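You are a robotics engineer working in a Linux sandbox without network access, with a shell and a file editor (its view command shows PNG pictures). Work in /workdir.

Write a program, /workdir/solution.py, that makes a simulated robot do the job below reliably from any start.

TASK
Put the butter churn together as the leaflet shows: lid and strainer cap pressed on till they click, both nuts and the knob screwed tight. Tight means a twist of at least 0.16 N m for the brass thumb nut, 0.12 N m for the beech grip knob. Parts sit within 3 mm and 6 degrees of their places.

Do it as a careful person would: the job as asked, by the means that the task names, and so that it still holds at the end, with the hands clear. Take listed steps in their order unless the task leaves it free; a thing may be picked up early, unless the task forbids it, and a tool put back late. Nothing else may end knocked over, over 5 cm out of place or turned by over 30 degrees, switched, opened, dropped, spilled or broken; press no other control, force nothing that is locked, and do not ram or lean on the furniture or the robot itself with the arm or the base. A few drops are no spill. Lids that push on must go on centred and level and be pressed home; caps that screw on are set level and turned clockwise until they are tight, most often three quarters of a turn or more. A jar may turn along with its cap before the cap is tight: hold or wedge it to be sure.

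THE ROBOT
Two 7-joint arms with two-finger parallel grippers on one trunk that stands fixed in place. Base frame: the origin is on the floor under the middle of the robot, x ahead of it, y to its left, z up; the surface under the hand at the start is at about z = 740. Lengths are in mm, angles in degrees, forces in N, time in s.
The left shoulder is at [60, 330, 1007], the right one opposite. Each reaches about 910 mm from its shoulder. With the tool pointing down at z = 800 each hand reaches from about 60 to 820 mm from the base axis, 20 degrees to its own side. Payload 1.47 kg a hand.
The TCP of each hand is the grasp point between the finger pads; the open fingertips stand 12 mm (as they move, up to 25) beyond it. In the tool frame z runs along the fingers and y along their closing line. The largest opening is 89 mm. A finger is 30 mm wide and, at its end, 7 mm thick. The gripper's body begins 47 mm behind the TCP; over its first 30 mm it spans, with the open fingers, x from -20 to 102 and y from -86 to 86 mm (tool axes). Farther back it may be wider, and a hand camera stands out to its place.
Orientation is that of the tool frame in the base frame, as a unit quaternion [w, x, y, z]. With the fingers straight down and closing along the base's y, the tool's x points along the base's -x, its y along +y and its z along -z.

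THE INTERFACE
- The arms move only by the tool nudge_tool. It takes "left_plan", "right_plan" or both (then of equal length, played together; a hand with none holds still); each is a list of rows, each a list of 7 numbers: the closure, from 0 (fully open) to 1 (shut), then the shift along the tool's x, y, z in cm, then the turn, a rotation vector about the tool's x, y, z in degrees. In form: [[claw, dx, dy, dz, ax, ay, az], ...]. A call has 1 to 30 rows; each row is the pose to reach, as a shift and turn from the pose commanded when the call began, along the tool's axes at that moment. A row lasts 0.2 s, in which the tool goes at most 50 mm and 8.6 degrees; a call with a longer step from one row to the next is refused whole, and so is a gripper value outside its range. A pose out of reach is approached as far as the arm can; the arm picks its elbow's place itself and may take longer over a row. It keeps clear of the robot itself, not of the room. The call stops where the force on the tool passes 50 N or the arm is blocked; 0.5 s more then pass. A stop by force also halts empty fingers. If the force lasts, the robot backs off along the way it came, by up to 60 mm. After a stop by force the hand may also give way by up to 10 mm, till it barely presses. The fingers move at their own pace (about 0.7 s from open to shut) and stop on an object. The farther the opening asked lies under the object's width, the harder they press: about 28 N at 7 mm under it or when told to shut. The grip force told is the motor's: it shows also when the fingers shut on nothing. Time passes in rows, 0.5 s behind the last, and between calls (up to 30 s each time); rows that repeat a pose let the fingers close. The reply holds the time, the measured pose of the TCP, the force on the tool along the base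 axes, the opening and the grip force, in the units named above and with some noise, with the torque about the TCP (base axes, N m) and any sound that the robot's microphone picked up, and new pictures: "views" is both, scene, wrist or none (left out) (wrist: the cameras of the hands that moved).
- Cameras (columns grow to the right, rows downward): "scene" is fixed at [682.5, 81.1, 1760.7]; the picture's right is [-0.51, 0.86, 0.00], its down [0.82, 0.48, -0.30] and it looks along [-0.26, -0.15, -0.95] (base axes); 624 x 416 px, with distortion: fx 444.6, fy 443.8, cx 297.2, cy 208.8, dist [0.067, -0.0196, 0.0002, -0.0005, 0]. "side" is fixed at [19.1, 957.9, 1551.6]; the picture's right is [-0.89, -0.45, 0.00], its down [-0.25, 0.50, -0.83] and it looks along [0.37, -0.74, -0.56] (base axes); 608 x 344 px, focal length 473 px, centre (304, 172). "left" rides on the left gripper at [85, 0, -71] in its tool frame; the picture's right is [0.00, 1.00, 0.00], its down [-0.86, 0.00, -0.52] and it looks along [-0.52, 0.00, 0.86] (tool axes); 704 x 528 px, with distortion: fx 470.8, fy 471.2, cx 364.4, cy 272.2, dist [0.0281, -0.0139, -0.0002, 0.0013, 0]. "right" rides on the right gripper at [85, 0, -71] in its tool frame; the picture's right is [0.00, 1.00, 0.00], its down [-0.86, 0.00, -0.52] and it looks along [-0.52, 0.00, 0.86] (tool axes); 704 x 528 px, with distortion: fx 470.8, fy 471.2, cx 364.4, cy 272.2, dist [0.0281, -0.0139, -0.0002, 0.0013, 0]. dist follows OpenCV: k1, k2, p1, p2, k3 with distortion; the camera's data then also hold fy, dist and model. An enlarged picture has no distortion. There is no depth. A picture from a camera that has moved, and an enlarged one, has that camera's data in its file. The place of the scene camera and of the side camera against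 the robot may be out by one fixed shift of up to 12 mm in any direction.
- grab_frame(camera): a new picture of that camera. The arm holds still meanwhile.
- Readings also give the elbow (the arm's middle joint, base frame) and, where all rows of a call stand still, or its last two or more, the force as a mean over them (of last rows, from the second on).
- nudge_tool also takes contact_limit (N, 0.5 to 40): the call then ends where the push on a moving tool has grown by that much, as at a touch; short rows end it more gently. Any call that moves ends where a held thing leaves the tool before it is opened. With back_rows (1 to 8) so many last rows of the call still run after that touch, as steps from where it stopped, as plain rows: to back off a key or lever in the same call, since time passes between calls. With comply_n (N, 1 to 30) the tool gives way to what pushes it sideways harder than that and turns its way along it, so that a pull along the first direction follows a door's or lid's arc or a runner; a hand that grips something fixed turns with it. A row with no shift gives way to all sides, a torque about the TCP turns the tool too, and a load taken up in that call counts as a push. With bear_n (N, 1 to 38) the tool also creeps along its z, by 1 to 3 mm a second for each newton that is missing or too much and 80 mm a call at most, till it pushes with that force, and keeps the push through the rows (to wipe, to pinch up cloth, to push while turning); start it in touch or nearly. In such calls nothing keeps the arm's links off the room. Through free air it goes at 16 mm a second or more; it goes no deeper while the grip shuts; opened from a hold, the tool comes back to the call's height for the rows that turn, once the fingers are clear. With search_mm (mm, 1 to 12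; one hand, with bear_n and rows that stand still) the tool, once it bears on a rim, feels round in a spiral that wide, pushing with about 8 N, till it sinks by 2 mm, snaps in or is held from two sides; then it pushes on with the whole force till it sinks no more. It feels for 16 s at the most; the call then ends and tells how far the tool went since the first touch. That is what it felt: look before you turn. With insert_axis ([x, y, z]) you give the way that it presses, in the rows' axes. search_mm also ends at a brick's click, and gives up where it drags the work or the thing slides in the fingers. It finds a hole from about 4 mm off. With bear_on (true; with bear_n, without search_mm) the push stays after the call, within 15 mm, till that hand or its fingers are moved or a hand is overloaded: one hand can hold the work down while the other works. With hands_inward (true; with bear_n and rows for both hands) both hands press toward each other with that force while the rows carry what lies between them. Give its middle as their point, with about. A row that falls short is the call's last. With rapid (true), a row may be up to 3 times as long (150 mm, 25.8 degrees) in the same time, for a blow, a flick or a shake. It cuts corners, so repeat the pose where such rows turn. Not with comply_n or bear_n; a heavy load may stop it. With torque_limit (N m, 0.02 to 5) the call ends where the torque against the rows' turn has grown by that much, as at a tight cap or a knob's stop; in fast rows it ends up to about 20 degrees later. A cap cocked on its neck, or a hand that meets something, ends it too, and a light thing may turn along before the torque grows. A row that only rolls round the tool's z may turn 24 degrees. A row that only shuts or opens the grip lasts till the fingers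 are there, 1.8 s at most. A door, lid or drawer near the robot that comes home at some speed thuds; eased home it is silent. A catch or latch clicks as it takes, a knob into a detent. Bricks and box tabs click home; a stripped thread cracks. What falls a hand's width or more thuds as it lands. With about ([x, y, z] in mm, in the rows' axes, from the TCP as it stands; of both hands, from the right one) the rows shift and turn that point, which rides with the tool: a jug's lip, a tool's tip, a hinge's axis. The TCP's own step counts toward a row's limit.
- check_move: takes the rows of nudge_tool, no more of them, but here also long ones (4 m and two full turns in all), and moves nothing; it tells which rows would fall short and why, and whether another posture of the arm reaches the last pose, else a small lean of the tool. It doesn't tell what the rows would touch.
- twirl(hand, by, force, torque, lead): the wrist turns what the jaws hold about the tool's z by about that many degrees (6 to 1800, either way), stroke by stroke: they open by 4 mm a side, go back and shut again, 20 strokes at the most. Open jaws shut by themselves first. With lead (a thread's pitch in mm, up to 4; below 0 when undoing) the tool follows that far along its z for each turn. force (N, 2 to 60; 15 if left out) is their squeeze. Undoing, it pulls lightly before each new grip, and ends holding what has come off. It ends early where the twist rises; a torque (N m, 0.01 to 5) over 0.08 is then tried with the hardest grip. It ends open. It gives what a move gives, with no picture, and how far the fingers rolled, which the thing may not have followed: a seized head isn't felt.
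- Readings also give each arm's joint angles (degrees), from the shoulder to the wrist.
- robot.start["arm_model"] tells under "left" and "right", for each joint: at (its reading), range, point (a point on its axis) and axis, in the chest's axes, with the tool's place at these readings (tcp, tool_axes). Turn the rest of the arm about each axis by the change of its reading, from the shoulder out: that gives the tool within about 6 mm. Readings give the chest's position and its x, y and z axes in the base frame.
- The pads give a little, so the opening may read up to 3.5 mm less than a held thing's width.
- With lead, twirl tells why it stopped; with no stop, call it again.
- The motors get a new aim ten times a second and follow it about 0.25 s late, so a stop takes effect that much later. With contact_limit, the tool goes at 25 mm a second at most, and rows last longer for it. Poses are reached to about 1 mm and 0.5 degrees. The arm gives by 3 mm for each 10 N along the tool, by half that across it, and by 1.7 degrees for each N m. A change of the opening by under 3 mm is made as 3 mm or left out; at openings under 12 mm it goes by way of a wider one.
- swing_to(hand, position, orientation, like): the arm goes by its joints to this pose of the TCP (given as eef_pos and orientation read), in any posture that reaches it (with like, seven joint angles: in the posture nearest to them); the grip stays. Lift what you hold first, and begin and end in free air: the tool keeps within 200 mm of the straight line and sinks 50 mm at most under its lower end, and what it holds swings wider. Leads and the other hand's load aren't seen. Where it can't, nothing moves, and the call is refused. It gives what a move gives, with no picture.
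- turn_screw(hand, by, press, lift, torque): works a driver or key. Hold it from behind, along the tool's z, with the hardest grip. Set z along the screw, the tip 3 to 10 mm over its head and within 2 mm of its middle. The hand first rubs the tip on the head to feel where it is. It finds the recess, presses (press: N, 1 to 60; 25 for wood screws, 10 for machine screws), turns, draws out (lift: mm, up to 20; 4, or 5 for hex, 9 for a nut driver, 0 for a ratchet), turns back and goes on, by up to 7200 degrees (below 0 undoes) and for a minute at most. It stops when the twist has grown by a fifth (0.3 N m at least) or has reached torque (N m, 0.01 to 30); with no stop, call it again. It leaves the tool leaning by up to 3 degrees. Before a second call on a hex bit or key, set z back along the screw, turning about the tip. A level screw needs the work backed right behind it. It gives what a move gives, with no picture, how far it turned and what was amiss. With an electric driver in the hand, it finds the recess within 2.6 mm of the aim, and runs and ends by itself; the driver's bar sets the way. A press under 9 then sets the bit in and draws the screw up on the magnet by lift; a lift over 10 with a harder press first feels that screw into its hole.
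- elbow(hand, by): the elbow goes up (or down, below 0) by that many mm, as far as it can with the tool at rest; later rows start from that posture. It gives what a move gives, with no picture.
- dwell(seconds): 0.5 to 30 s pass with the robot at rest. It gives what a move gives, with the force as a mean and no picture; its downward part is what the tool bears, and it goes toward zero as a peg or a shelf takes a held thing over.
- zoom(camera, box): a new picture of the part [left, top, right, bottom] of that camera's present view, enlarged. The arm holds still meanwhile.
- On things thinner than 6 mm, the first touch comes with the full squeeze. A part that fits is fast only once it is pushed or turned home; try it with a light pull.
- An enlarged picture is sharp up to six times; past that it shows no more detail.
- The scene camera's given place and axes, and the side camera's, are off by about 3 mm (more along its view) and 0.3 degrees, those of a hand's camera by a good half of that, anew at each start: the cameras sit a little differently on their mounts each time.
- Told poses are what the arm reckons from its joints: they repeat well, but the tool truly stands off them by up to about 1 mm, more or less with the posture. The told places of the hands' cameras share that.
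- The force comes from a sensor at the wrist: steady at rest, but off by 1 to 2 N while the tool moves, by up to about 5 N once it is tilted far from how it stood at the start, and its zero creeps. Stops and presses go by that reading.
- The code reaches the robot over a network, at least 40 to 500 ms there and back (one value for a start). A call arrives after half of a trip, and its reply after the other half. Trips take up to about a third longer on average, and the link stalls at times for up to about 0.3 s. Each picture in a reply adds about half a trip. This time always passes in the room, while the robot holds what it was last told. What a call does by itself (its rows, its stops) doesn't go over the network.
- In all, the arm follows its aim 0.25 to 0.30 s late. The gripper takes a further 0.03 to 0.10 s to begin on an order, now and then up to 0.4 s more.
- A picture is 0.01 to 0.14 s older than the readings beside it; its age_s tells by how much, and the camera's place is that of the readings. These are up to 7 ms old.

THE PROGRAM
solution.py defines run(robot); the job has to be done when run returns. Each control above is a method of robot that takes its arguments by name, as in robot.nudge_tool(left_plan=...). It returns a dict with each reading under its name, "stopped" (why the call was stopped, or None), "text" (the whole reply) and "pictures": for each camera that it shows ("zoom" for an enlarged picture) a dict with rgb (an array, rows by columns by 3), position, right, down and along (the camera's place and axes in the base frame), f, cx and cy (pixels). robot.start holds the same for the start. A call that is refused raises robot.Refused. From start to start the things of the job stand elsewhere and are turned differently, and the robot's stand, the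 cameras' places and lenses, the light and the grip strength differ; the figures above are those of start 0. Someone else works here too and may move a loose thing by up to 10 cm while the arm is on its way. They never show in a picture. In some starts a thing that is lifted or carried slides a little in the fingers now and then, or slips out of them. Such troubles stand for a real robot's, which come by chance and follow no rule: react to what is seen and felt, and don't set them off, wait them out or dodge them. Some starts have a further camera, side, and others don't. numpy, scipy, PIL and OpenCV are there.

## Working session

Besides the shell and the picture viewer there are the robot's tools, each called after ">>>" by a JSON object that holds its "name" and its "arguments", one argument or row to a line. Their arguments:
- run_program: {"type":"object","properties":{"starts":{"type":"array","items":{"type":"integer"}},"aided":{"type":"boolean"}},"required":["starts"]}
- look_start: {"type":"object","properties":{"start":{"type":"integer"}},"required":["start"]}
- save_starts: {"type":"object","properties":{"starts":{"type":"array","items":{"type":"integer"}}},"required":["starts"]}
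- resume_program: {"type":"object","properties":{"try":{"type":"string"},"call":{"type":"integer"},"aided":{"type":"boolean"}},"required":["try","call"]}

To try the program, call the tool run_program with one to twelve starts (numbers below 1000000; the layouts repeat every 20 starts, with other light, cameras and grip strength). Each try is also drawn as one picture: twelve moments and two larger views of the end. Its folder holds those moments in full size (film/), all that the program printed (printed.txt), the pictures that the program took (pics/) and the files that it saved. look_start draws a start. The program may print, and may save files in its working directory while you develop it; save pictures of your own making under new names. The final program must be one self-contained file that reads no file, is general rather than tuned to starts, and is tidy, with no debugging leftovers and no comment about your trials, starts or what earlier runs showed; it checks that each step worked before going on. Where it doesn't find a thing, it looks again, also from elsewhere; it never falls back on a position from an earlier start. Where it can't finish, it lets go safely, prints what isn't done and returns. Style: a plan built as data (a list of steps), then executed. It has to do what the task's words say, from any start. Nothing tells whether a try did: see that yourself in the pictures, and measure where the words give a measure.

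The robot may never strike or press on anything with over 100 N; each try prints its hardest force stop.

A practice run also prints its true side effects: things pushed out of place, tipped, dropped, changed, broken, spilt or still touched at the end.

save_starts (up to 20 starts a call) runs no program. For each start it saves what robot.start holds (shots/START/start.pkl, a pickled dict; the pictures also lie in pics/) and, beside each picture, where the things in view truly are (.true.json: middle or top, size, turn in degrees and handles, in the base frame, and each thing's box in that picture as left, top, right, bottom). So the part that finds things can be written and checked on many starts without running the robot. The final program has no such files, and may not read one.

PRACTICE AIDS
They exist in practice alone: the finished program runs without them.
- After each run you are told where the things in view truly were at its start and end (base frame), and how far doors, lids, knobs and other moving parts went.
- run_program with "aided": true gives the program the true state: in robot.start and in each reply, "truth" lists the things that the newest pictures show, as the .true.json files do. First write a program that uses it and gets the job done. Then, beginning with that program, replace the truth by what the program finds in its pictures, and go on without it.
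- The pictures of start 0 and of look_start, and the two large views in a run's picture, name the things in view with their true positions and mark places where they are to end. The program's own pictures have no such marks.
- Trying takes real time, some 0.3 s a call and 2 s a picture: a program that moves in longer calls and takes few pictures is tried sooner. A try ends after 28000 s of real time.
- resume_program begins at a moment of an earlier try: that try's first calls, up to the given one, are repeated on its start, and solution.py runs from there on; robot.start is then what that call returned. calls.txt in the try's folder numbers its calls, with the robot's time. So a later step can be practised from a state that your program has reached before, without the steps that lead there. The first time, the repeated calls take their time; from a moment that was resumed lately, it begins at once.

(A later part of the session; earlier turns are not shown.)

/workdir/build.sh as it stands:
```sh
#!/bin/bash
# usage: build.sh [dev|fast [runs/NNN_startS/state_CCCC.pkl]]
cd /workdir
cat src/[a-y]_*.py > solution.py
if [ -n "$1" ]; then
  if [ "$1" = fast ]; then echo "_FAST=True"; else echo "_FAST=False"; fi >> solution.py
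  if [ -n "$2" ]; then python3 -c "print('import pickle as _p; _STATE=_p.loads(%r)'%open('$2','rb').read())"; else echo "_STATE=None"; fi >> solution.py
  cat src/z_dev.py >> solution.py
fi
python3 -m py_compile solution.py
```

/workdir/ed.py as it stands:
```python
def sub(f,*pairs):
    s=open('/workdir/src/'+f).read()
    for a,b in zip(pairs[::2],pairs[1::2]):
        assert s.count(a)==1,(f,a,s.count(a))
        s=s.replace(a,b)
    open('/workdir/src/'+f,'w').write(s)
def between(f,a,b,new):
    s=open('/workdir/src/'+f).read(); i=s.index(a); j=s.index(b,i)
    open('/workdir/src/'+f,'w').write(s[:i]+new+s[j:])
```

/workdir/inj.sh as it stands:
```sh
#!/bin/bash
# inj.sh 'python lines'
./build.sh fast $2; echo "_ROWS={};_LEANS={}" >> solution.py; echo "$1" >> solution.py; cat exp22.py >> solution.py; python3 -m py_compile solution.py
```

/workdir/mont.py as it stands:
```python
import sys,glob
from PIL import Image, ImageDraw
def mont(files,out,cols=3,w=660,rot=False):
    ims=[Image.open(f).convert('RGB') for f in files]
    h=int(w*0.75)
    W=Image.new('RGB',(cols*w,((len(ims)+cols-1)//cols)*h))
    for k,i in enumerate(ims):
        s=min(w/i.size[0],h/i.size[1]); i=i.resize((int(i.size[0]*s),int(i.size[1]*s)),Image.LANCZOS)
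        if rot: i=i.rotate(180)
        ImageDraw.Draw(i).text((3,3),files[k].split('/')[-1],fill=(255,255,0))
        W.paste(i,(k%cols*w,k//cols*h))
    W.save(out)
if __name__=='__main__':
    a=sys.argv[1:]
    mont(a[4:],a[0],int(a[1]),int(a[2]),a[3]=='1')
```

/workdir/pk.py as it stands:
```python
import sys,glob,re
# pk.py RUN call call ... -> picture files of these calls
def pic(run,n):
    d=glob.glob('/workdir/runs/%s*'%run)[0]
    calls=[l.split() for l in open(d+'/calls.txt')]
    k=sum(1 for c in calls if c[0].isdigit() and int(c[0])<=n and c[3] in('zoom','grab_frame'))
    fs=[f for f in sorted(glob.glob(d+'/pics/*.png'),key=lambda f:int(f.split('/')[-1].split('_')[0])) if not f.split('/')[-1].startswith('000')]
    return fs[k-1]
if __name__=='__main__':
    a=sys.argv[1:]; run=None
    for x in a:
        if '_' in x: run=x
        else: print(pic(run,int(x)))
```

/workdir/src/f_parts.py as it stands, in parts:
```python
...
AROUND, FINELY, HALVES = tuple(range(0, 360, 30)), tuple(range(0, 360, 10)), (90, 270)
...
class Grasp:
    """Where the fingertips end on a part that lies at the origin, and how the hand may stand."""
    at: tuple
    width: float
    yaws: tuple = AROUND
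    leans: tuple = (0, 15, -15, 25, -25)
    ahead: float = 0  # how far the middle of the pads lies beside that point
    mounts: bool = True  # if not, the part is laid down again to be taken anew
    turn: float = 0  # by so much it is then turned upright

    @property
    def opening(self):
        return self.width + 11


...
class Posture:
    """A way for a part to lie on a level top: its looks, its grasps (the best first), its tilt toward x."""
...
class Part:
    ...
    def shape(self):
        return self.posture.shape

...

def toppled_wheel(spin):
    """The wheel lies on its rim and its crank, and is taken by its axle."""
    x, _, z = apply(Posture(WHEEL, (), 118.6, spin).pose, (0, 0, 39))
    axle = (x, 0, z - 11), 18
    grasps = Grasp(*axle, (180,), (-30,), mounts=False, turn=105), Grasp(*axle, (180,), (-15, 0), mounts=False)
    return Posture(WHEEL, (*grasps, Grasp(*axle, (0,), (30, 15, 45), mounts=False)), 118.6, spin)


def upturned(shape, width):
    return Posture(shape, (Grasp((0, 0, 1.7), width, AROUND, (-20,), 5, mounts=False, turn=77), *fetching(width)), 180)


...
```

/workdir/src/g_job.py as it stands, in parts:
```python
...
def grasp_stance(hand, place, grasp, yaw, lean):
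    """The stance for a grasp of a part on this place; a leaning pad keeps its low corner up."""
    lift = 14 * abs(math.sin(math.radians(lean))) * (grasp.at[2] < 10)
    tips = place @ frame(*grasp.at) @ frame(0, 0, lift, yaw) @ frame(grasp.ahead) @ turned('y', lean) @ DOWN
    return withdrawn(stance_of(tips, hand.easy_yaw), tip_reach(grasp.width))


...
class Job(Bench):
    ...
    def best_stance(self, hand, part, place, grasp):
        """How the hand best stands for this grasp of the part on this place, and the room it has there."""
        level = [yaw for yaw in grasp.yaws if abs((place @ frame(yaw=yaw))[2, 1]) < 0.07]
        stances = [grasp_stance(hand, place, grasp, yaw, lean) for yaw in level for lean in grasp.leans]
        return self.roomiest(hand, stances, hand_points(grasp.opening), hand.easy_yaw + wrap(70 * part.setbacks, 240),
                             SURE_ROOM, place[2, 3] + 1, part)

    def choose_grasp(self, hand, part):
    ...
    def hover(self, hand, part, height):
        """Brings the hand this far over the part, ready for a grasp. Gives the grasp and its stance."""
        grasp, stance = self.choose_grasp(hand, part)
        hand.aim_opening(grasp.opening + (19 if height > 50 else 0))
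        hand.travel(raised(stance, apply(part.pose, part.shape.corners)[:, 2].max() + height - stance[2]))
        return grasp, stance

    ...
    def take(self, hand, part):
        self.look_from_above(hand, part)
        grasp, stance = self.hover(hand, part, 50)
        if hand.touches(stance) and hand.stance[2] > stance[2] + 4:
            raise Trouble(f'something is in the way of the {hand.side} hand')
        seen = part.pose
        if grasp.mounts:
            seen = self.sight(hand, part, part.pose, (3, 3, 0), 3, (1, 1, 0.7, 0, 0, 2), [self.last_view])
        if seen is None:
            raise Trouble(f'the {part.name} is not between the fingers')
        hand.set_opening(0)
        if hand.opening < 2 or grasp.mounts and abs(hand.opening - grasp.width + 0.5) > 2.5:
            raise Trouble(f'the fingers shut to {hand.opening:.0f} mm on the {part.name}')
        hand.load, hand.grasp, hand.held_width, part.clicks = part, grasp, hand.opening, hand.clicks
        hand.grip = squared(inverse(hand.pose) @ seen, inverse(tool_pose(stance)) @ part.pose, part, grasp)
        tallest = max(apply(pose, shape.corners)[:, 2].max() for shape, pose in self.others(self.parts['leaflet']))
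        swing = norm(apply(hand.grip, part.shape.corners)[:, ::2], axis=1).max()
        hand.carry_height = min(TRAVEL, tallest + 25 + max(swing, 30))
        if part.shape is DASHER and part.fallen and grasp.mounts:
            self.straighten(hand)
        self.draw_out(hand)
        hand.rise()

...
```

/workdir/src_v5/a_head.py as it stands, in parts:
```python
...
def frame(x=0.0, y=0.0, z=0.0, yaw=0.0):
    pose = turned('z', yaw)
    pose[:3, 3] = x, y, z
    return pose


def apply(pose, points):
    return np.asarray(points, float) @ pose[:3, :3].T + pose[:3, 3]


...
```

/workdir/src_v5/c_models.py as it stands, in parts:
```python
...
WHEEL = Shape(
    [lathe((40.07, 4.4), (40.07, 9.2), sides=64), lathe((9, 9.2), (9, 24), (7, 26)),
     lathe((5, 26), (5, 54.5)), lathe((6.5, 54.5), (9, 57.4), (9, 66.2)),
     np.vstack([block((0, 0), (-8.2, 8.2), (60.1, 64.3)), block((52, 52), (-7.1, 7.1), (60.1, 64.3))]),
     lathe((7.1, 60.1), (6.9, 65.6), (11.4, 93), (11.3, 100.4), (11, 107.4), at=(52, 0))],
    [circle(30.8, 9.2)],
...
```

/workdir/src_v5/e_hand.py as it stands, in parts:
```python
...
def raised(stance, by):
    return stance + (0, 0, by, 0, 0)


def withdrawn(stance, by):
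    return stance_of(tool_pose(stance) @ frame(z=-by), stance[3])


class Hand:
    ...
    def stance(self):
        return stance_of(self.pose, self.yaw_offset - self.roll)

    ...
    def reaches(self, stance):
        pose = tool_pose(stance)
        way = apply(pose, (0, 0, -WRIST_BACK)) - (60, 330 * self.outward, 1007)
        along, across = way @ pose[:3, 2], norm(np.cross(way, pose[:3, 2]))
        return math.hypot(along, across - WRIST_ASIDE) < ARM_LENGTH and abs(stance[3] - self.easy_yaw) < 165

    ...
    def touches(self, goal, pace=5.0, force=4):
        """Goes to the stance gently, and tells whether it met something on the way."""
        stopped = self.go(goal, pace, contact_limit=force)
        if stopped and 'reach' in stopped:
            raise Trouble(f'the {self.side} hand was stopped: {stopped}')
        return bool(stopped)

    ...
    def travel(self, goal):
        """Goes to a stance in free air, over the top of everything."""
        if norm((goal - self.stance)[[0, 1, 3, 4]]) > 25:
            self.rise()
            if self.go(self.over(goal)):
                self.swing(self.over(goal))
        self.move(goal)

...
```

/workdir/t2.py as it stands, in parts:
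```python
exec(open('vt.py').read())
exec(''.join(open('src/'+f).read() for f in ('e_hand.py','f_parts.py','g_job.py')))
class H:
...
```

```bash
cd /workdir; ./lg 052_start9 300 | grep -E "INJECT d|choose (dasher)|PRINT Tr|found (dasher)|free_spot|SLIP|GIVEUP|took d|thud" | awk '/INJECT d/{p=1} p' | sed 's/ 0\. \]/]/g; s/ 0\.\]/]/g; s/PRINT Trouble: //; s/lean \([-0-9]*\)\.[0-9]*/lean \1/' | cut -c1-150 | head -9; for s in 0 2 5 7 8; do echo == $s;  ./lg 052_start$s 300 | grep -E "INJECT d|choose (dasher)|free_spot|took d|grip dasher|STEP put_on ..lid" | awk '/INJECT d/{p=1} /STEP/{p=0} p' | sed 's/ 0\. \]/]/g; s/ 0\.\]/]/g; s/PRINT Trouble: //; s/lean \([-0-9]*\)\.[0-9]*/lean \1/; s/ d \[.* at / /' | awk '{k=$3; if(k!=l) print; l=k}' | cut -c1-150 | head -9; done
```

```text
 55 109 INJECT dasher lean -11 low 917 [423.8 105.6 1039.2 162.3 0.1] TRUE [450. 28. -26. -179. 90.]
 55 109 the dasher slipped out of the fingers.
 96 190 found dasher 0.16 0.39 0.21 [395.2 243.7 790.5 -20.5 88. ] TRUE [450. 28. -26. -179. 90.]
 96 190 choose dasher tilt 90 [18.0] [347.8 102.3 805.3 71.4 -28. ]
 141 273 found dasher 0.06 0.40 0.22 [395.1 244.2 791.3 -20.6 88. ] TRUE [450. 28. -26. -179. 90.]
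 145 307 choose dasher tilt 90 [18.0] [347.8 102.8 806.3 71.4 -28. ]
 170 332 found dasher 0.16 0.39 0.23 [395.5 244.2 791.1 -20.5 88. ] TRUE [450. 28. -26. -179. 90.]
 174 367 choose dasher tilt 90 [18.0] [348.1 102.9 805.9 71.4 -28. ]
 177 375 the dasher cannot be made out from above.
== 0
 56 94 INJECT dasher lean -11 low 921 [501.3 76.3 1044.6 155.6 0.1] TRUE [479. 165. 712. 48. 84.]
 72 103 choose dasher tilt 90 [-10.4, -7.0, -4.1, 12.4] [489.1 156.8 801.2 144.6 23.4]
 82 152 took dasher w 55.9 drawn [0. 0.]
 84 156 free_spot (([398.4, 351.8, 802.3, 60. , 4.7]), 90, ([380. , 320. , 740. , -120.1,]))
 91 176 choose dasher tilt 90 [18.0] [352.2 272. 778.3 59.9 -30. ]
 99 192 took dasher w 9.9 drawn [0. 0.]
 104 203 grip dasher 0.36 [-93.9 -30.4 101.3] w 9.9 F 28.4 [532.1 15. 902.6 2. 0.1] TRUE [532. 15. 901. -178.]
== 2
 52 90 INJECT dasher lean -11 low 915 [497. 189.2 1036.9 166.1] TRUE [439. 153. 714. -120. 90.]
 69 101 choose dasher tilt 90 [-inf, -inf, -inf, 2.0, 11.1] [462.9 150.3 796.5 239.5 -24.8]
 75 138 took dasher w 68.1 drawn [0. 0.]
 77 143 free_spot (([406. , 303.1, 796.8, 300. , -25. ]), 90, ([380. , 280. , 740. , -150.5,]))
 83 157 choose dasher tilt 90 [18.0] [331.7 252.7 778.3 29.5 -30. ]
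 92 181 took dasher w 9.9 drawn [0. 0.]
 97 192 grip dasher 0.35 [-95.2 -31.2 101.2] w 9.9 F 28.1 [510.5 39.7 902.2 2.3 0.2] TRUE [511. 40. 901. 2.]
== 5
 50 83 INJECT dasher lean 19 low 915 [449.3 124.8 1037.3 160. -0.1] TRUE [561. 116. 714. -71. 90.]
 67 94 choose dasher tilt 90 [-inf, 0.2, 1.9, 6.7] [550.8 111. 796.2 198.5 -24.7]
 73 131 took dasher w 56.0 drawn [0. 0.]
 75 135 free_spot (([499.9, 335. , 798.5, 270. , -24.8]), 90, ([500. , 360. , 740. , 89.8,]))
 81 150 choose dasher tilt 90 [18.0] [500.2 415.5 778.3 269.8 -30. ]
 89 167 took dasher w 9.7 drawn [0. 0.]
 94 177 grip dasher 0.36 [-95.3 -30.8 100.6] w 9.7 F 24.6 [463.7 32. 904. 87.3 0.5] TRUE [464. 32. 903. -3.]
== 7
 54 93 INJECT dasher lean 19 low 920 [477.4 107.2 1043.1 187.4 -0.3] TRUE [556. 147. 714. -112. 90.]
 70 102 choose dasher tilt 90 [-inf, -1.4, -3.5, 12.5] [530.6 158. 797.8 157.7 24.7]
 76 138 took dasher w 56.6 drawn [0. 0.]
 78 143 free_spot (([519.9, 296.1, 798.6, 270. , 25.7]), 90, ([520. , 340. , 740. , 89.8,]))
 84 159 choose dasher tilt 90 [18.0] [520.2 395.5 778.3 269.8 -30. ]
 92 176 took dasher w 10.1 drawn [0. 0.]
 98 189 grip dasher 0.36 [-94.9 -30.3 101.9] w 10.1 F 27.8 [515.2 22.7 903.1 -0.1 0.6] TRUE [514. 23. 901. -180.]
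== 8
 53 96 INJECT dasher lean -11 low 918 [452.7 130. 1041.3 167.3 0.4] TRUE [518. 268. 695. 37. 106.]
 70 105 choose dasher tilt 109.3 [15.6] [465.6 305.6 772.2 322. -26.5]
 76 147 took dasher w 9.9 drawn [0. 0.]
 83 161 grip dasher 0.28 [-129.4 -28.8 73.8] w 9.9 F 20.9 [474. 29.1 902.7 3.4 0.2] TRUE [475. 30. 902. -86.]
```

```bash
cd /workdir; ./lg 051_start6 300 | awk '$1>=182 && $1<=330' | grep -E "choose|touch|PRINT|took|free_spot|found lid" | sed 's/F \[.*w / w /; s/ J .*//; s/.contact_limit.//' | cut -c1-150 | head -30; python3 mont.py /tmp/m.png 3 500 0 $(python3 pk.py 051_start6 182 186 238)
```

```text
 182 371 found lid 0.09 0.39 0.14 0.13 [401.9 5. 790.4 78.6 72. ] TRUE [408.6 45. 708. 11. 72. ]
 182 371 choose lid tilt 72 [-5.8, 15.2] [417.1 80.7 765.3 258.6 -0. ]
 186 398 found lid 0.11 0.43 0.39 0.39 0.16 0.13 [401.3 2.3 790.6 78.1 72. ] TRUE [408.6 45. 708. 11. 72. ]
 186 398 choose lid tilt 72 [-5.6, 17.6] [418.3 82.6 768.5 258.1 -15. ]
 188 408 left [] touch[] [418. 82.4 773.5 258. -15.1]  w 80.8
 188 408 PRINT Trouble: something is in the way of the left hand.
 238 492 found lid 0.12 0.28 0.59 0.16 [415.2 16.8 805.9 44.7 90. ] TRUE [444.2 44. 740. 46. 90. ]
 238 492 choose lid tilt 90 [-23.2, -25.6, -17.4, 18.0] [420.9 22.4 871. 134.7 0. ]
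 241 516 found lid 0.10 0.14 0.52 0.59 0.59 0.59 0.19 [414.9 13.9 806. 44.6 90. ] TRUE [444.2 44. 740. 46. 90. ]
 241 516 choose lid tilt 90 [-25.8, -27.3, -20.3, 18.0] [420.6 19.5 871.1 134.6 0. ]
 244 524 took lid w 16.0 drawn [0. 0. 0.]
 246 528 free_spot (([346.9, 61.6, 871.6, 120. , 0. ]), 90, ([380., 80., 740., 30., 0.]))
 249 536 left [] touch[] [347.6 60.8 872.5 120.1 -0. ]  w 15.5
 252 540 choose lid tilt 90 [18.0] [403.7 93.7 764.7 210. -30. ]
 257 550 found lid 0.14 0.17 0.83 0.14 [339.4 57.5 805.8 30.2 90. ] TRUE [375.3 77.1 740. 32. 90. ]
 257 550 choose lid tilt 90 [18.0] [402.7 94.3 764.5 210.2 -30. ]
 260 561 left [] touch[] [402.8 93.5 770.2 210.5 -30. ]  w 80.8
 260 561 PRINT Trouble: something is in the way of the left hand.
 292 615 found lid 0.08 0.20 0.63 0.13 [339.9 58.6 805.8 30.4 90. ] TRUE [375.3 77.1 740. 32. 90. ]
 292 615 choose lid tilt 90 [18.0] [403. 95.6 764.5 210.4 -30. ]
 296 628 found lid 0.13 0.19 0.83 0.63 0.63 0.63 0.63 0.07 [339.4 57.5 805.8 30.1 90. ] TRUE [375.3 77.1 740. 32. 90. ]
 296 628 choose lid tilt 90 [18.0] [402.7 94.2 764.5 210.1 -30. ]
 299 640 left [] touch[] [402.9 94.1 768.2 210.1 -29.8]  w 80.8
 300 641 took lid w 69.9 drawn [0. 0. 0.]
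 302 646 free_spot (([380. , 42.2, 813.3, 90. , 60. ]), 0, ([380., 80., 740., -90., 0.]))
 305 657 left [] touch[] [380. 42.2 816.7 89.8 60.3]  w 69.9
 312 671 choose lid tilt 0 [18.0] [380. 26.9 807.4 -0. 0. ]
 315 679 found lid 0.73 0.10 0.13 0.17 [379.4 82. 740.9 -89.4 0. ] TRUE [379.9 82.5 740. -89. 0. ]
 315 679 choose lid tilt 0 [18.0] [380. 28.9 808.3 0.6 0. ]
 319 688 took lid w 26.0 drawn [0. 0. 0.]
```

View /tmp/m.png

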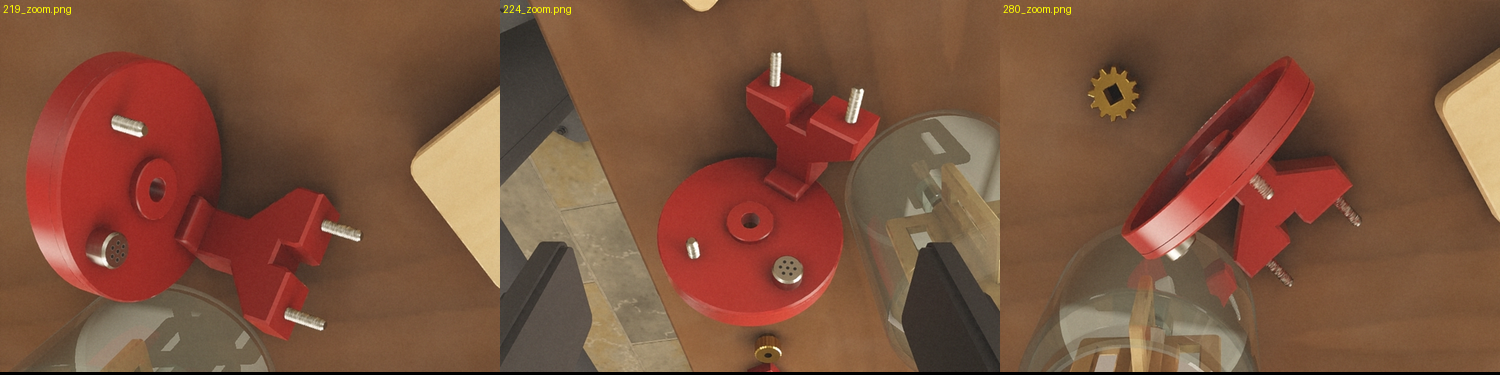

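```bash
cd /workdir; cat > /tmp/e5.py <<'EOF'
from ed import *
between('f_parts.py','def toppled_wheel','def upturned','''def toppled_wheel(spin):
    """The wheel lies on its rim and its crank. It is stood up by its axle, or else fetched by its rim."""
    pose = Posture(WHEEL, (), 118.6, spin).pose
    (x, _, z), rim = apply(pose @ frame(yaw=-spin), [(0, 0, 39), (-27, 0, 4.6)])
    grasps = (Grasp((x, 0, z - 11), 18, (180,), (-30,), mounts=False, turn=105, slants=True),
              Grasp(tuple(rim), 18, HALVES, (0,), mounts=False))
    return Posture(WHEEL, grasps, 118.6, spin)


''')
sub('f_parts.py',"""    turn: float = 0  # by so much it is then turned upright
""","""    turn: float = 0  # by so much it is then turned upright
    slants: bool = False  # the hand comes in along its fingers, not straight down
""")
sub('g_job.py',"""        hand.travel(raised(stance, apply(part.pose, part.shape.corners)[:, 2].max() + height - stance[2]))
""","""        height += apply(part.pose, part.shape.corners)[:, 2].max() - stance[2]
        hand.travel(withdrawn(stance, height) if grasp.slants else raised(stance, height))
""","""        if hand.touches(stance) and hand.stance[2] > stance[2] + 4:""","""        if hand.touches(stance) and hand.stance[2] > stance[2] + (4 if grasp.mounts else 8):""",
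"""        stances = [grasp_stance(hand, place, grasp, yaw, lean) for yaw in level for lean in grasp.leans]
""","""        stances = [grasp_stance(hand, place, grasp, yaw, lean) for yaw in level for lean in grasp.leans]
        if grasp.slants:
            stances = [stance for stance in stances if hand.reaches(withdrawn(stance, 130))]
""")
EOF
python3 /tmp/e5.py; ./inj.sh "_DROPS=('crank wheel',); _ROWS={'crank wheel':(9,12)}; _LEANS={'crank wheel':[45,55,-55]}; del PLAN[8:]; del PLAN[5:7]"
```

```text
(no output)
```

>>> {"name": "run_program", "arguments": {
  "starts": [0,9,13,15,16,17],
  "aided": true
}}

```text
start 0: the program ran to its end; ended at 780 s after 415 calls; force stops 0; side effects: ch wheel on the floor; picture: runs/053_start0/film.png
truly, at the start (base frame, mm): glass churn jar middle [532.0, 14.0, 811.0], turned -103.0 degrees; beech dasher middle [439.0, 204.0, 828.0], turned -76.0 degrees; brass washer middle [582.0, -298.0, 755.0], turned -59.0 degrees; brass pinion middle [453.0, -189.0, 748.0], turned -87.0 degrees; crank wheel middle [615.0, -184.0, 795.0], turned -106.0 degrees; red bearing bar middle [382.0, -248.0, 749.0], turned 28.0 degrees; red churn lid middle [594.0, 211.0, 786.0], turned -90.0 degrees; brass thumb nut middle [522.0, -236.0, 748.0], turned -106.0 degrees; brass thumb nut middle [462.0, -284.0, 748.0], turned -97.0 degrees; white strainer cap middle [469.0, 339.0, 748.0], turned -98.0 degrees; beech grip knob middle [574.0, 337.0, 768.0], turned -126.0 degrees; washer rest middle [582.0, -298.0, 747.0], turned -59.0 degrees; dasher block middle [439.0, 204.0, 753.0], turned -96.0 degrees
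truly, at the end (base frame, mm): glass churn jar middle [533.0, 14.0, 811.0], turned -103.0 degrees; beech dasher middle [533.0, 14.0, 830.0], turned -88.0 degrees; brass washer middle [577.0, -310.0, 755.0], turned -77.0 degrees; brass pinion middle [453.0, -189.0, 748.0], turned -87.0 degrees; crank wheel middle [264.0, -457.0, 18.0], turned -88.0 degrees; red bearing bar middle [382.0, -248.0, 749.0], turned 28.0 degrees; red churn lid middle [533.0, 9.0, 917.0], turned -88.0 degrees; brass thumb nut middle [522.0, -236.0, 748.0], turned -106.0 degrees; brass thumb nut middle [462.0, -284.0, 748.0], turned -97.0 degrees; white strainer cap middle [469.0, 339.0, 748.0], turned -98.0 degrees; beech grip knob middle [574.0, 337.0, 768.0], turned -126.0 degrees; dasher block middle [440.0, 204.0, 753.0], turned -96.0 degrees; washer rest middle [571.0, -315.0, 747.0], turned -61.0 degrees
Trouble: the crank wheel slipped out of the fingers.
Trouble: the crank wheel is not found.
Trouble: the crank wheel is not found.
GIVEUP crank wheel
The churn is put together.

start 9: the program ran to its end; ended at 576 s after 340 calls; force stops 0; side effects: none; picture: runs/053_start9/film.png
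truly, at the start (base frame, mm): glass churn jar middle [478.0, 3.0, 811.0], turned -90.0 degrees; beech dasher middle [388.0, 175.0, 828.0], turned -88.0 degrees; brass washer middle [647.0, -302.0, 755.0], turned -82.0 degrees; brass pinion middle [344.0, -104.0, 748.0], turned -108.0 degrees; crank wheel middle [621.0, -122.0, 795.0], turned -80.0 degrees; red bearing bar middle [507.0, -143.0, 749.0], turned 17.0 degrees; red churn lid middle [609.0, 221.0, 786.0], turned -91.0 degrees; brass thumb nut middle [406.0, -190.0, 748.0], turned -108.0 degrees; brass thumb nut middle [536.0, -264.0, 748.0], turned -71.0 degrees; white strainer cap middle [507.0, 246.0, 748.0], turned -96.0 degrees; beech grip knob middle [586.0, 319.0, 768.0], turned -103.0 degrees; dasher block middle [388.0, 175.0, 753.0], turned -108.0 degrees; washer rest middle [647.0, -302.0, 747.0], turned -82.0 degrees; leaflet middle [826.0, 97.0, 873.0], turned -78.0 degrees
truly, at the end (base frame, mm): glass churn jar middle [478.0, 3.0, 811.0], turned -90.0 degrees; beech dasher middle [478.0, 3.0, 830.0], turned -90.0 degrees; brass washer middle [646.0, -327.0, 747.0], turned -81.0 degrees; brass pinion middle [344.0, -104.0, 748.0], turned -108.0 degrees; crank wheel middle [749.0, -284.0, 758.0], turned -83.0 degrees; red bearing bar middle [507.0, -143.0, 749.0], turned 17.0 degrees; red churn lid middle [478.0, -2.0, 917.0], turned -90.0 degrees; brass thumb nut middle [406.0, -190.0, 748.0], turned -108.0 degrees; brass thumb nut middle [536.0, -264.0, 748.0], turned -71.0 degrees; white strainer cap middle [507.0, 246.0, 748.0], turned -96.0 degrees; beech grip knob middle [586.0, 319.0, 768.0], turned -103.0 degrees; dasher block middle [388.0, 175.0, 753.0], turned -108.0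 degrees; washer rest middle [650.0, -344.0, 747.0], turned -82.0 degrees
Trouble: the crank wheel slipped out of the fingers.
Trouble: there is no room to take the crank wheel.
Trouble: there is no room to take the crank wheel.
Trouble: there is no room to take the crank wheel.
Trouble: there is no room to take the crank wheel.
GIVEUP crank wheel
The churn is put together.

start 13: the program ran to its end; ended at 363 s after 172 calls; force stops 0; side effects: none; picture: runs/053_start13/film.png
truly, at the start (base frame, mm): glass churn jar middle [472.0, 1.0, 811.0], turned -102.0 degrees; beech dasher middle [432.0, 174.0, 828.0], turned -40.0 degrees; brass washer middle [568.0, -307.0, 755.0], turned -75.0 degrees; brass pinion middle [474.0, -162.0, 748.0], turned -82.0 degrees; crank wheel middle [612.0, -99.0, 795.0], turned -71.0 degrees; red bearing bar middle [393.0, -208.0, 749.0], turned 10.0 degrees; red churn lid middle [608.0, 239.0, 786.0], turned -86.0 degrees; brass thumb nut middle [660.0, -192.0, 748.0], turned -93.0 degrees; brass thumb nut middle [481.0, -208.0, 748.0], turned -59.0 degrees; white strainer cap middle [338.0, 229.0, 748.0], turned -78.0 degrees; beech grip knob middle [498.0, 351.0, 768.0], turned -92.0 degrees; dasher block middle [432.0, 174.0, 753.0], turned -60.0 degrees; washer rest middle [568.0, -307.0, 747.0], turned -75.0 degrees
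truly, at the end (base frame, mm): glass churn jar middle [473.0, 1.0, 811.0], turned -102.0 degrees; beech dasher middle [473.0, 1.0, 830.0], turned -1.0 degrees; brass washer middle [568.0, -307.0, 755.0], turned -75.0 degrees; brass pinion middle [474.0, -162.0, 748.0], turned -82.0 degrees; crank wheel middle [473.0, -68.0, 925.0], turned 2.0 degrees; red bearing bar middle [393.0, -208.0, 749.0], turned 10.0 degrees; red churn lid middle [473.0, -4.0, 917.0], turned -90.0 degrees; brass thumb nut middle [660.0, -192.0, 748.0], turned -93.0 degrees; brass thumb nut middle [481.0, -208.0, 748.0], turned -59.0 degrees; white strainer cap middle [338.0, 229.0, 748.0], turned -78.0 degrees; beech grip knob middle [498.0, 351.0, 768.0], turned -92.0 degrees; dasher block middle [432.0, 174.0, 753.0], turned -60.0 degrees; washer rest middle [568.0, -307.0, 747.0], turned -75.0 degrees
Trouble: the crank wheel slipped out of the fingers.
The churn is put together.

start 15: the program ran to its end; ended at 634 s after 394 calls; force stops 0; side effects: ch wheel was dropped, not set down; picture: runs/053_start15/film.png
truly, at the start (base frame, mm): glass churn jar middle [483.0, 38.0, 811.0], turned -60.0 degrees; beech dasher middle [380.0, 205.0, 828.0], turned -46.0 degrees; brass washer middle [513.0, -335.0, 755.0], turned -72.0 degrees; brass pinion middle [468.0, -94.0, 748.0], turned -85.0 degrees; crank wheel middle [565.0, -119.0, 795.0], turned -82.0 degrees; red bearing bar middle [374.0, -104.0, 749.0], turned -27.0 degrees; red churn lid middle [615.0, 227.0, 786.0], turned -103.0 degrees; brass thumb nut middle [646.0, -205.0, 748.0], turned -100.0 degrees; brass thumb nut middle [563.0, -263.0, 748.0], turned -87.0 degrees; white strainer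 cap middle [419.0, 294.0, 748.0], turned -125.0 degrees; beech grip knob middle [497.0, 219.0, 768.0], turned -117.0 degrees; dasher block middle [380.0, 205.0, 753.0], turned -66.0 degrees; washer rest middle [513.0, -335.0, 747.0], turned -72.0 degrees
truly, at the end (base frame, mm): glass churn jar middle [482.0, 37.0, 811.0], turned -61.0 degrees; beech dasher middle [482.0, 38.0, 830.0], turned 0.0 degrees; brass washer middle [484.0, -357.0, 741.0], turned -150.0 degrees; brass pinion middle [468.0, -94.0, 748.0], turned -85.0 degrees; crank wheel middle [482.0, -30.0, 925.0], turned 9.0 degrees; red bearing bar middle [374.0, -104.0, 749.0], turned -27.0 degrees; red churn lid middle [482.0, 33.0, 917.0], turned -90.0 degrees; brass thumb nut middle [646.0, -205.0, 748.0], turned -100.0 degrees; brass thumb nut middle [546.0, -300.0, 748.0], turned -175.0 degrees; white strainer cap middle [419.0, 294.0, 748.0], turned -125.0 degrees; beech grip knob middle [497.0, 219.0, 768.0], turned -117.0 degrees; dasher block middle [380.0, 205.0, 753.0], turned -66.0 degrees; washer rest middle [512.0, -337.0, 747.0], turned -72.0 degrees
Trouble: the crank wheel slipped out of the fingers.
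The churn is put together.

start 16: the program ran to its end; ended at 334 s after 168 calls; force stops 0; side effects: none; picture: runs/053_start16/film.png
truly, at the start (base frame, mm): glass churn jar middle [542.0, 25.0, 811.0], turned -96.0 degrees; beech dasher middle [494.0, 226.0, 828.0], turned -65.0 degrees; brass washer middle [639.0, -344.0, 755.0], turned -54.0 degrees; brass pinion middle [388.0, -42.0, 748.0], turned -111.0 degrees; crank wheel middle [619.0, -204.0, 795.0], turned -81.0 degrees; red bearing bar middle [442.0, -246.0, 749.0], turned -13.0 degrees; red churn lid middle [635.0, 275.0, 786.0], turned -90.0 degrees; brass thumb nut middle [410.0, -147.0, 748.0], turned -56.0 degrees; brass thumb nut middle [414.0, -349.0, 748.0], turned -98.0 degrees; white strainer cap middle [408.0, 225.0, 748.0], turned -86.0 degrees; beech grip knob middle [478.0, 389.0, 768.0], turned -87.0 degrees; dasher block middle [494.0, 226.0, 753.0], turned -85.0 degrees
truly, at the end (base frame, mm): glass churn jar middle [542.0, 24.0, 811.0], turned -95.0 degrees; beech dasher middle [543.0, 24.0, 830.0], turned 1.0 degrees; brass washer middle [639.0, -344.0, 755.0], turned -54.0 degrees; brass pinion middle [388.0, -42.0, 748.0], turned -111.0 degrees; crank wheel middle [544.0, -45.0, 925.0], turned -179.0 degrees; red bearing bar middle [442.0, -246.0, 749.0], turned -13.0 degrees; red churn lid middle [542.0, 19.0, 917.0], turned -88.0 degrees; brass thumb nut middle [410.0, -147.0, 748.0], turned -56.0 degrees; brass thumb nut middle [414.0, -349.0, 748.0], turned -98.0 degrees; white strainer cap middle [408.0, 225.0, 748.0], turned -86.0 degrees; beech grip knob middle [478.0, 389.0, 768.0], turned -87.0 degrees; dasher block middle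 [494.0, 226.0, 753.0], turned -85.0 degrees; washer rest middle [639.0, -344.0, 747.0], turned -54.0 degrees
Trouble: the crank wheel slipped out of the fingers.
The churn is put together.

start 17: the program ran to its end; ended at 273 s after 175 calls; force stops 0; side effects: none; picture: runs/053_start17/film.png
truly, at the start (base frame, mm): glass churn jar middle [486.0, 7.0, 811.0], turned -78.0 degrees; beech dasher middle [425.0, 166.0, 828.0], turned -49.0 degrees; brass washer middle [502.0, -362.0, 755.0], turned -55.0 degrees; brass pinion middle [337.0, -48.0, 748.0], turned -96.0 degrees; crank wheel middle [634.0, -108.0, 795.0], turned -105.0 degrees; red bearing bar middle [508.0, -167.0, 749.0], turned 36.0 degrees; red churn lid middle [606.0, 162.0, 786.0], turned -83.0 degrees; brass thumb nut middle [440.0, -149.0, 748.0], turned -77.0 degrees; brass thumb nut middle [637.0, -232.0, 748.0], turned -83.0 degrees; white strainer cap middle [352.0, 255.0, 748.0], turned -120.0 degrees; beech grip knob middle [576.0, 315.0, 768.0], turned -82.0 degrees; dasher block middle [425.0, 166.0, 753.0], turned -69.0 degrees; washer rest middle [502.0, -362.0, 747.0], turned -55.0 degrees
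truly, at the end (base frame, mm): glass churn jar middle [486.0, 7.0, 811.0], turned -78.0 degrees; beech dasher middle [486.0, 7.0, 830.0], turned -1.0 degrees; brass washer middle [502.0, -362.0, 755.0], turned -55.0 degrees; brass pinion middle [337.0, -48.0, 748.0], turned -96.0 degrees; crank wheel middle [483.0, -62.0, 925.0], turned 20.0 degrees; red bearing bar middle [508.0, -167.0, 749.0], turned 36.0 degrees; red churn lid middle [486.0, 2.0, 917.0], turned -93.0 degrees; brass thumb nut middle [440.0, -149.0, 748.0], turned -77.0 degrees; brass thumb nut middle [637.0, -232.0, 748.0], turned -83.0 degrees; white strainer cap middle [352.0, 255.0, 748.0], turned -120.0 degrees; beech grip knob middle [576.0, 315.0, 768.0], turned -82.0 degrees; washer rest middle [502.0, -362.0, 747.0], turned -55.0 degrees; dasher block middle [425.0, 166.0, 753.0], turned -69.0 degrees
Trouble: the crank wheel slipped out of the fingers.
The churn is put together.
```

```bash
cd /workdir; for s in 15 9 13 16 17; do echo == $s; ./lg 053_start$s 300 | grep -E "INJECT crank|choose (crank)|PRINT Tr|free_spot|SLIP|GIVEUP|took crank|thud|touch|lower_onto" | awk '/INJECT crank/{p=1} p' | sed 's/ 0\. \]/]/g; s/ 0\.\]/]/g; s/\(found [a-z]* wheel\) [0-9. ]*/\1 /; s/PRINT Trouble: //; s/crank wheel/W/; s/lean \([-0-9]*\)\.[0-9]*/lean \1/; s/ F \[.*w / w /; s/ J .*//' | cut -c1-140 | head -$([ $s = 15 ] && echo 20 || echo 4); done
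```

```text
== 15
 123 200 INJECT W lean 55 low 1009 [567.7 -135.3 1086. -81.8 0.3] TRUE [499.6 -301. 679. -73. 119. ]
 123 200 the W slipped out of the fingers.
 165 240 choose W tilt 118.6 [3.8, 18.0] [467.4 -304.6 826. -87.4 -0. ]
 168 248 choose W tilt 118.6 [3.8, 18.0] [467.8 -303.9 826. -87.4]
 171 255 took W w 13.5 drawn [0. 0.]
 173 259 free_spot (([412.3, -276.2, 826.7, -60. ,]), 118.6, ([440., -260., 740., 30.,]))
 176 266 right ['contact_limit'] touch[] [412.2 -275.8 835.5 -59.6 0.1] w 9.2
 179 270 choose W tilt 118.6 [18.0] [438. -261.2 778.6 -150. -30. ]
 184 280 choose W tilt 118.6 [18.0] [437.4 -257.9 778.7 -150. -30. ]
 187 288 took W w 14.9 drawn [0. 0.]
 189 293 free_spot (([400. , -304.8, 790.8, -90. , 75. ]), 0, ([400. , -280. , 740. , -27.3,]))
 192 302 right ['contact_limit'] touch[] [399.1 -305.3 793.6 -90. 75.1] w 14.9
 198 315 right [] ['heard: thud'] [390.7 -340.7 1086. -160.2 0.2] w 24.4
 199 316 choose W tilt 0 [18.0] [425.3 -293.1 821.1 -27.3]
 256 368 choose W tilt 118.6 [18.0] [424.9 -506.5 778.6 -187.1 -30. ]
 260 378 choose W tilt 118.6 [18.0] [423. -507.2 778.7 -187.1 -30. ]
 263 387 took W w 14.9 drawn [0. 0.]
 265 392 free_spot (([380. , -464.4, 789.9, -90. , 75. ]), 0, ([380. , -440. , 740. , -27.3,]))
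 268 402 right ['contact_limit'] touch[] [380. -464.7 794.4 -90. 74.9] w 14.9
 274 414 right [] ['heard: thud'] [389.5 -340.1 1084.9 -159.9 -0. ] w 24.4
== 9
 121 243 INJECT W lean 55 low 1008 [624.1 -139.7 1084.9 -80. 0.3] TRUE [747.6 -272.6 679. -83. 119. ]
 121 243 the W slipped out of the fingers.
 204 373 choose W tilt 118.6 [-inf, -inf] None
 204 373 there is no room to take the W.
== 13
 127 267 INJECT W lean -55 low 1009 [615.5 -114. 1085.1 -70.9 -0.2] TRUE [584.4 -26.1 740. -72.]
 127 267 the W slipped out of the fingers.
 142 296 choose W tilt 0 [9.4] [593.1 -51.3 821.3 -72.4]
 145 303 choose W tilt 0 [9.5] [592.2 -51.9 821.3 -72.3]
== 16
 122 241 INJECT W lean -54 low 969 [623.2 -218.6 1045.3 -80.7 0.1] TRUE [610. -133.5 740. -85.]
 122 241 the W slipped out of the fingers.
 138 254 choose W tilt 0 [18.0] [614.9 -161.7 821. -85.4]
 141 276 choose W tilt 0 [18.0] [612.9 -160.6 820.9 -85.2]
== 17
 131 204 INJECT W lean -55 low 1008 [629. -123.2 1085.1 -104.9 -0.1] TRUE [651.3 -33.3 740. -112.]
 131 204 the W slipped out of the fingers.
 144 209 choose W tilt 0 [18.0] [641.4 -60.6 821. -112.2]
 147 225 choose W tilt 0 [18.0] [639.8 -59.1 821.1 -111.9]
```

```bash
cd /workdir; awk '$1>=190 && $1<=200' runs/053_start15/calls.txt | cut -c1-260; ./lg 053_start15 260 | awk '$1>=189 && $1<=203' | cut -c1-230;  ./lg 053_start15 260 | awk '$1>=275 && $1<=400' | grep -E "choose|free_spot|thud|took|SHORT|swing" | cut -c1-170; ls runs/053_start15/film
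```

```text
190 296.9 s nudge_tool
191 299.1 s nudge_tool
192 302.3 s nudge_tool
193 303.5 s nudge_tool
194 304.9 s nudge_tool
195 307.0 s nudge_tool
196 308.6 s nudge_tool
197 311.0 s nudge_tool
198 314.8 s nudge_tool
199 315.9 s nudge_tool
200 320.5 s nudge_tool
 189 293 free_spot (([400. , -304.8, 790.8, -90. , 75. ]), 0, ([400. , -280. , 740. , -27.3, 0. ]))
 192 302 right ['contact_limit'] touch[] [399.1 -305.3 793.6 -90. 75.1] F [-0.5 1.2 -2. ] w 14.9 J [75. -78. -115. 136. -11. 56. -111.]
 198 315 right [] ['heard: thud'] [390.7 -340.7 1086. -160.2 0.2] F [0.1 -0.1 -0.8] w 24.4 J [13. -29. -11. 124. -5. 84. -16.]
 199 316 choose crank wheel tilt 0 [18.0] [425.3 -293.1 821.1 -27.3 0. ]
 202 322 none crank wheel 0.04 0.03 0.03 [400. -280. 740. -27.3 0. ] 
 275 415 choose crank wheel tilt 0 [18.0] [405.3 -453.1 821.1 -27.3 0. ]
 307 458 choose crank wheel tilt 118.6 [18.0] [409.4 -328.4 778.6 -52.3 -30. ]
 310 464 choose crank wheel tilt 118.6 [18.0] [409.2 -329.4 778.7 -52.2 -30. ]
 313 473 took crank wheel w 14.9 drawn [0. 0. 0.]
 315 477 free_spot (([420. , -384.6, 790.5, -90. , 75. ]), 0, ([420. , -360. , 740. , -27.3, 0. ]))
 324 499 right [] ['heard: thud'] [390.6 -340.5 1084.8 -159.8 0.1] F [-0.1 -0.4 -0.8] w 24.4 J [-6. -29. 3. 124. 2. 84. -24.]
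 325 500 choose crank wheel tilt 0 [18.0] [445.3 -373.1 821.1 -27.3 0. ]
 364 572 choose crank wheel tilt 0 [18.0] [501.4 -459.2 820.8 -32.6 0. ]
 367 587 choose crank wheel tilt 0 [18.0] [501.7 -460.1 820.9 -32.7 0. ]
 371 596 took crank wheel w 15.5 drawn [0. 0. 0.]
00_0s.png
01_22s.png
02_56s.png
03_81s.png
04_120s.png
05_154s.png
06_211s.png
07_261s.png
08_361s.png
09_453s.png
10_596s.png
11_634s.png
```

```bash
cd /workdir; python3 - <<'EOF'
from ed import *
sub('f_parts.py',"[(0, 0, 39), (-27, 0, 4.6)]","[(0, 0, 37), (-27, 0, 4.6)]","turn=105, slants","turn=114, slants","Grasp(tuple(rim), 18, HALVES, (0,), mounts=False)","Grasp(tuple(rim), 18, HALVES, mounts=False)")
EOF
ls runs/053_start15/*.pkl runs/053_start9/*.pkl | tr '\n' ' '; S=$(ls runs/053_start15/state_01[5-7]*.pkl | tail -1); echo $S; ./build.sh fast $S; echo "del PLAN[1:]" >> solution.py
```

```text
runs/053_start15/state_0007.pkl runs/053_start15/state_0026.pkl runs/053_start15/state_0039.pkl runs/053_start15/state_0063.pkl runs/053_start15/state_0088.pkl runs/053_start15/state_0110.pkl runs/053_start15/state_0165.pkl runs/053_start9/state_0007.pkl runs/053_start9/state_0025.pkl runs/053_start9/state_0038.pkl runs/053_start9/state_0062.pkl runs/053_start9/state_0087.pkl runs/053_start9/state_0108.pkl runs/053_start9/state_0202.pkl runs/053_start9/state_0266.pkl runs/053_start9/state_0308.pkl runs/053_start9/state_0334.pkl runs/053_start15/state_0165.pkl
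```

>>> {"name": "resume_program", "arguments": {
  "try": "053_start15",
  "call": 165,
  "aided": true
}}

```text
start 15: the program ran to its end; ended at 1915 s after 1236 calls; force stops 0; side effects: none; picture: runs/054_start15/film.png
truly, at the start (base frame, mm): glass churn jar middle [483.0, 38.0, 811.0], turned -60.0 degrees; beech dasher middle [380.0, 205.0, 828.0], turned -46.0 degrees; brass washer middle [513.0, -335.0, 755.0], turned -72.0 degrees; brass pinion middle [468.0, -94.0, 748.0], turned -85.0 degrees; crank wheel middle [565.0, -119.0, 795.0], turned -82.0 degrees; red bearing bar middle [374.0, -104.0, 749.0], turned -27.0 degrees; red churn lid middle [615.0, 227.0, 786.0], turned -103.0 degrees; brass thumb nut middle [646.0, -205.0, 748.0], turned -100.0 degrees; brass thumb nut middle [563.0, -263.0, 748.0], turned -87.0 degrees; white strainer cap middle [419.0, 294.0, 748.0], turned -125.0 degrees; beech grip knob middle [497.0, 219.0, 768.0], turned -117.0 degrees; dasher block middle [380.0, 205.0, 753.0], turned -66.0 degrees; washer rest middle [513.0, -335.0, 747.0], turned -72.0 degrees
truly, at the end (base frame, mm): glass churn jar middle [483.0, 38.0, 811.0], turned -60.0 degrees; beech dasher middle [483.0, 38.0, 830.0], turned 0.0 degrees; brass washer middle [494.0, -335.0, 741.0], turned 172.0 degrees; brass pinion middle [468.0, -94.0, 748.0], turned -85.0 degrees; crank wheel middle [544.0, -345.0, 761.0], turned -68.0 degrees; red bearing bar middle [374.0, -104.0, 749.0], turned -27.0 degrees; red churn lid middle [483.0, 33.0, 917.0], turned -90.0 degrees; brass thumb nut middle [646.0, -205.0, 748.0], turned -100.0 degrees; brass thumb nut middle [546.0, -299.0, 748.0], turned -175.0 degrees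; white strainer cap middle [419.0, 294.0, 748.0], turned -125.0 degrees; beech grip knob middle [497.0, 219.0, 768.0], turned -117.0 degrees; dasher block middle [380.0, 205.0, 753.0], turned -66.0 degrees; washer rest middle [524.0, -324.0, 747.0], turned -61.0 degrees
Trouble: the crank wheel cannot be made out from above.
Trouble: the crank wheel cannot be made out from above.
Trouble: the crank wheel cannot be made out from above.
Trouble: the crank wheel cannot be made out from above.
Trouble: the crank wheel cannot be made out from above.
Trouble: the crank wheel cannot be made out from above.
Trouble: the crank wheel cannot be made out from above.
Trouble: the crank wheel cannot be made out from above.
Not done: put on: crank wheel.
```

```bash
cd /workdir; R=$(ls runs | tail -1); ./lg $R 300 | grep -E "choose (crank)|PRINT|free_spot|SLIP|GIVEUP|took crank|thud|touch|lower_onto|found crank" | sed 's/ 0\. \]/]/g; s/ 0\.\]/]/g; s/\(found [a-z]* wheel\) [0-9. ]*/\1 /; s/PRINT Trouble: //; s/crank wheel/W/; s/ F \[.*w / w /; s/ J .*//' | cut -c1-140 | head -24; ./build.sh fast runs/053_start9/state_0202.pkl; echo "del PLAN[1:]" >> solution.py
```

```text
 166 243 choose W tilt 118.6 [-2.2, 18.0] [467.4 -304.6 826. -87.4 -0. ]
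 169 249 found W [450.7 -304.7 779.4 -73.1 118.6] TRUE [499.6 -301. 679. -73. 119. ]
 169 249 choose W tilt 118.6 [-2.2, 18.0] [467.6 -303.9 826. -87.4]
 172 256 took W w 13.5 drawn [0. 0.]
 174 260 free_spot (([412.1, -276. , 826.9, -60. ,]), 118.6, ([440., -260., 740., 30.,]))
 177 268 right ['contact_limit'] touch[] [412.3 -276.4 835.5 -60. -0. ] w 9.2
 184 280 choose W tilt 118.6 [18.0] [436.5 -262. 772.6 -150. -30. ]
 187 284 found W [393.8 -285. 779.6 -47.4 118.6] TRUE [437.3 -260.5 679. -48. 119. ]
 187 284 choose W tilt 118.6 [18.0] [433.5 -263.6 772.6 -151.7 -30. ]
 190 293 took W w 17.5 drawn [0. 0.]
 192 298 free_spot (([400. , -297. , 782.9, -90. , 84. ]), 0, ([400. , -280. , 740. , -27.9,]))
 195 308 right ['contact_limit'] touch[] [399.6 -297.7 785.6 -89.7 83.9] w 17.5
 201 320 right [] ['heard: thud'] [390.2 -340.4 1085.4 -160.2 0.3] w 27.1
 202 322 choose W tilt 0 [18.0] [425.2 -293.3 821.1 -27.9]
 220 339 found W [490. -347.8 779.7 -63.1 118.6] TRUE [539.7 -334.3 691. -68. 113. ]
 220 339 choose W tilt 118.6 [-2.9, 18.0] [506.6 -344.1 826.2 -77.4]
 300 406 found W [489.9 -347.6 779.8 -62.2 118.6] TRUE [539.7 -334.3 691. -68. 113. ]
 306 430 choose W tilt 118.6 [-3.1, 18.0] [506.4 -343.6 826.3 -256.5 -0. ]
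 310 442 the W cannot be made out from above.
 351 521 found W [488.9 -348.3 779.6 -61.7 118.6] TRUE [539.7 -334.3 691. -68. 113. ]
 351 521 choose W tilt 118.6 [-3.1, 18.0] [505.4 -344.2 826.1 -76.]
 395 587 found W [489.4 -348.7 779.6 -61.6 118.6] TRUE [539.7 -334.3 691. -68. 113. ]
 402 611 choose W tilt 118.6 [-3.2, 18.0] [505.9 -344.5 826.2 -75.9]
 427 628 found W [489.1 -348.1 779.6 -61.7 118.6] TRUE [539.7 -334.3 691. -68. 113. ]
```

>>> {"name": "resume_program", "arguments": {
  "try": "053_start9",
  "call": 202,
  "aided": true
}}

```text
start 9: the program ran to its end; ended at 576 s after 90 calls; force stops 0; side effects: none; picture: runs/055_start9/film.png
truly, at the start (base frame, mm): glass churn jar middle [478.0, 3.0, 811.0], turned -90.0 degrees; beech dasher middle [388.0, 175.0, 828.0], turned -88.0 degrees; brass washer middle [647.0, -302.0, 755.0], turned -82.0 degrees; brass pinion middle [344.0, -104.0, 748.0], turned -108.0 degrees; crank wheel middle [621.0, -122.0, 795.0], turned -80.0 degrees; red bearing bar middle [507.0, -143.0, 749.0], turned 17.0 degrees; red churn lid middle [609.0, 221.0, 786.0], turned -91.0 degrees; brass thumb nut middle [406.0, -190.0, 748.0], turned -108.0 degrees; brass thumb nut middle [536.0, -264.0, 748.0], turned -71.0 degrees; white strainer cap middle [507.0, 246.0, 748.0], turned -96.0 degrees; beech grip knob middle [586.0, 319.0, 768.0], turned -103.0 degrees; dasher block middle [388.0, 175.0, 753.0], turned -108.0 degrees; washer rest middle [647.0, -302.0, 747.0], turned -82.0 degrees; leaflet middle [826.0, 97.0, 873.0], turned -78.0 degrees
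truly, at the end (base frame, mm): glass churn jar middle [478.0, 3.0, 811.0], turned -90.0 degrees; beech dasher middle [478.0, 3.0, 830.0], turned -90.0 degrees; brass washer middle [646.0, -327.0, 747.0], turned -81.0 degrees; brass pinion middle [344.0, -104.0, 748.0], turned -108.0 degrees; crank wheel middle [479.0, -65.0, 925.0], turned 176.0 degrees; red bearing bar middle [507.0, -143.0, 749.0], turned 17.0 degrees; red churn lid middle [478.0, -2.0, 917.0], turned -90.0 degrees; brass thumb nut middle [406.0, -190.0, 748.0], turned -108.0 degrees; brass thumb nut middle [536.0, -264.0, 748.0], turned -71.0 degrees; white strainer cap middle [507.0, 246.0, 748.0], turned -96.0 degrees; beech grip knob middle [586.0, 319.0, 768.0], turned -103.0 degrees; dasher block middle [388.0, 175.0, 753.0], turned -108.0 degrees; washer rest middle [650.0, -344.0, 747.0], turned -82.0 degrees
The churn is put together.
```

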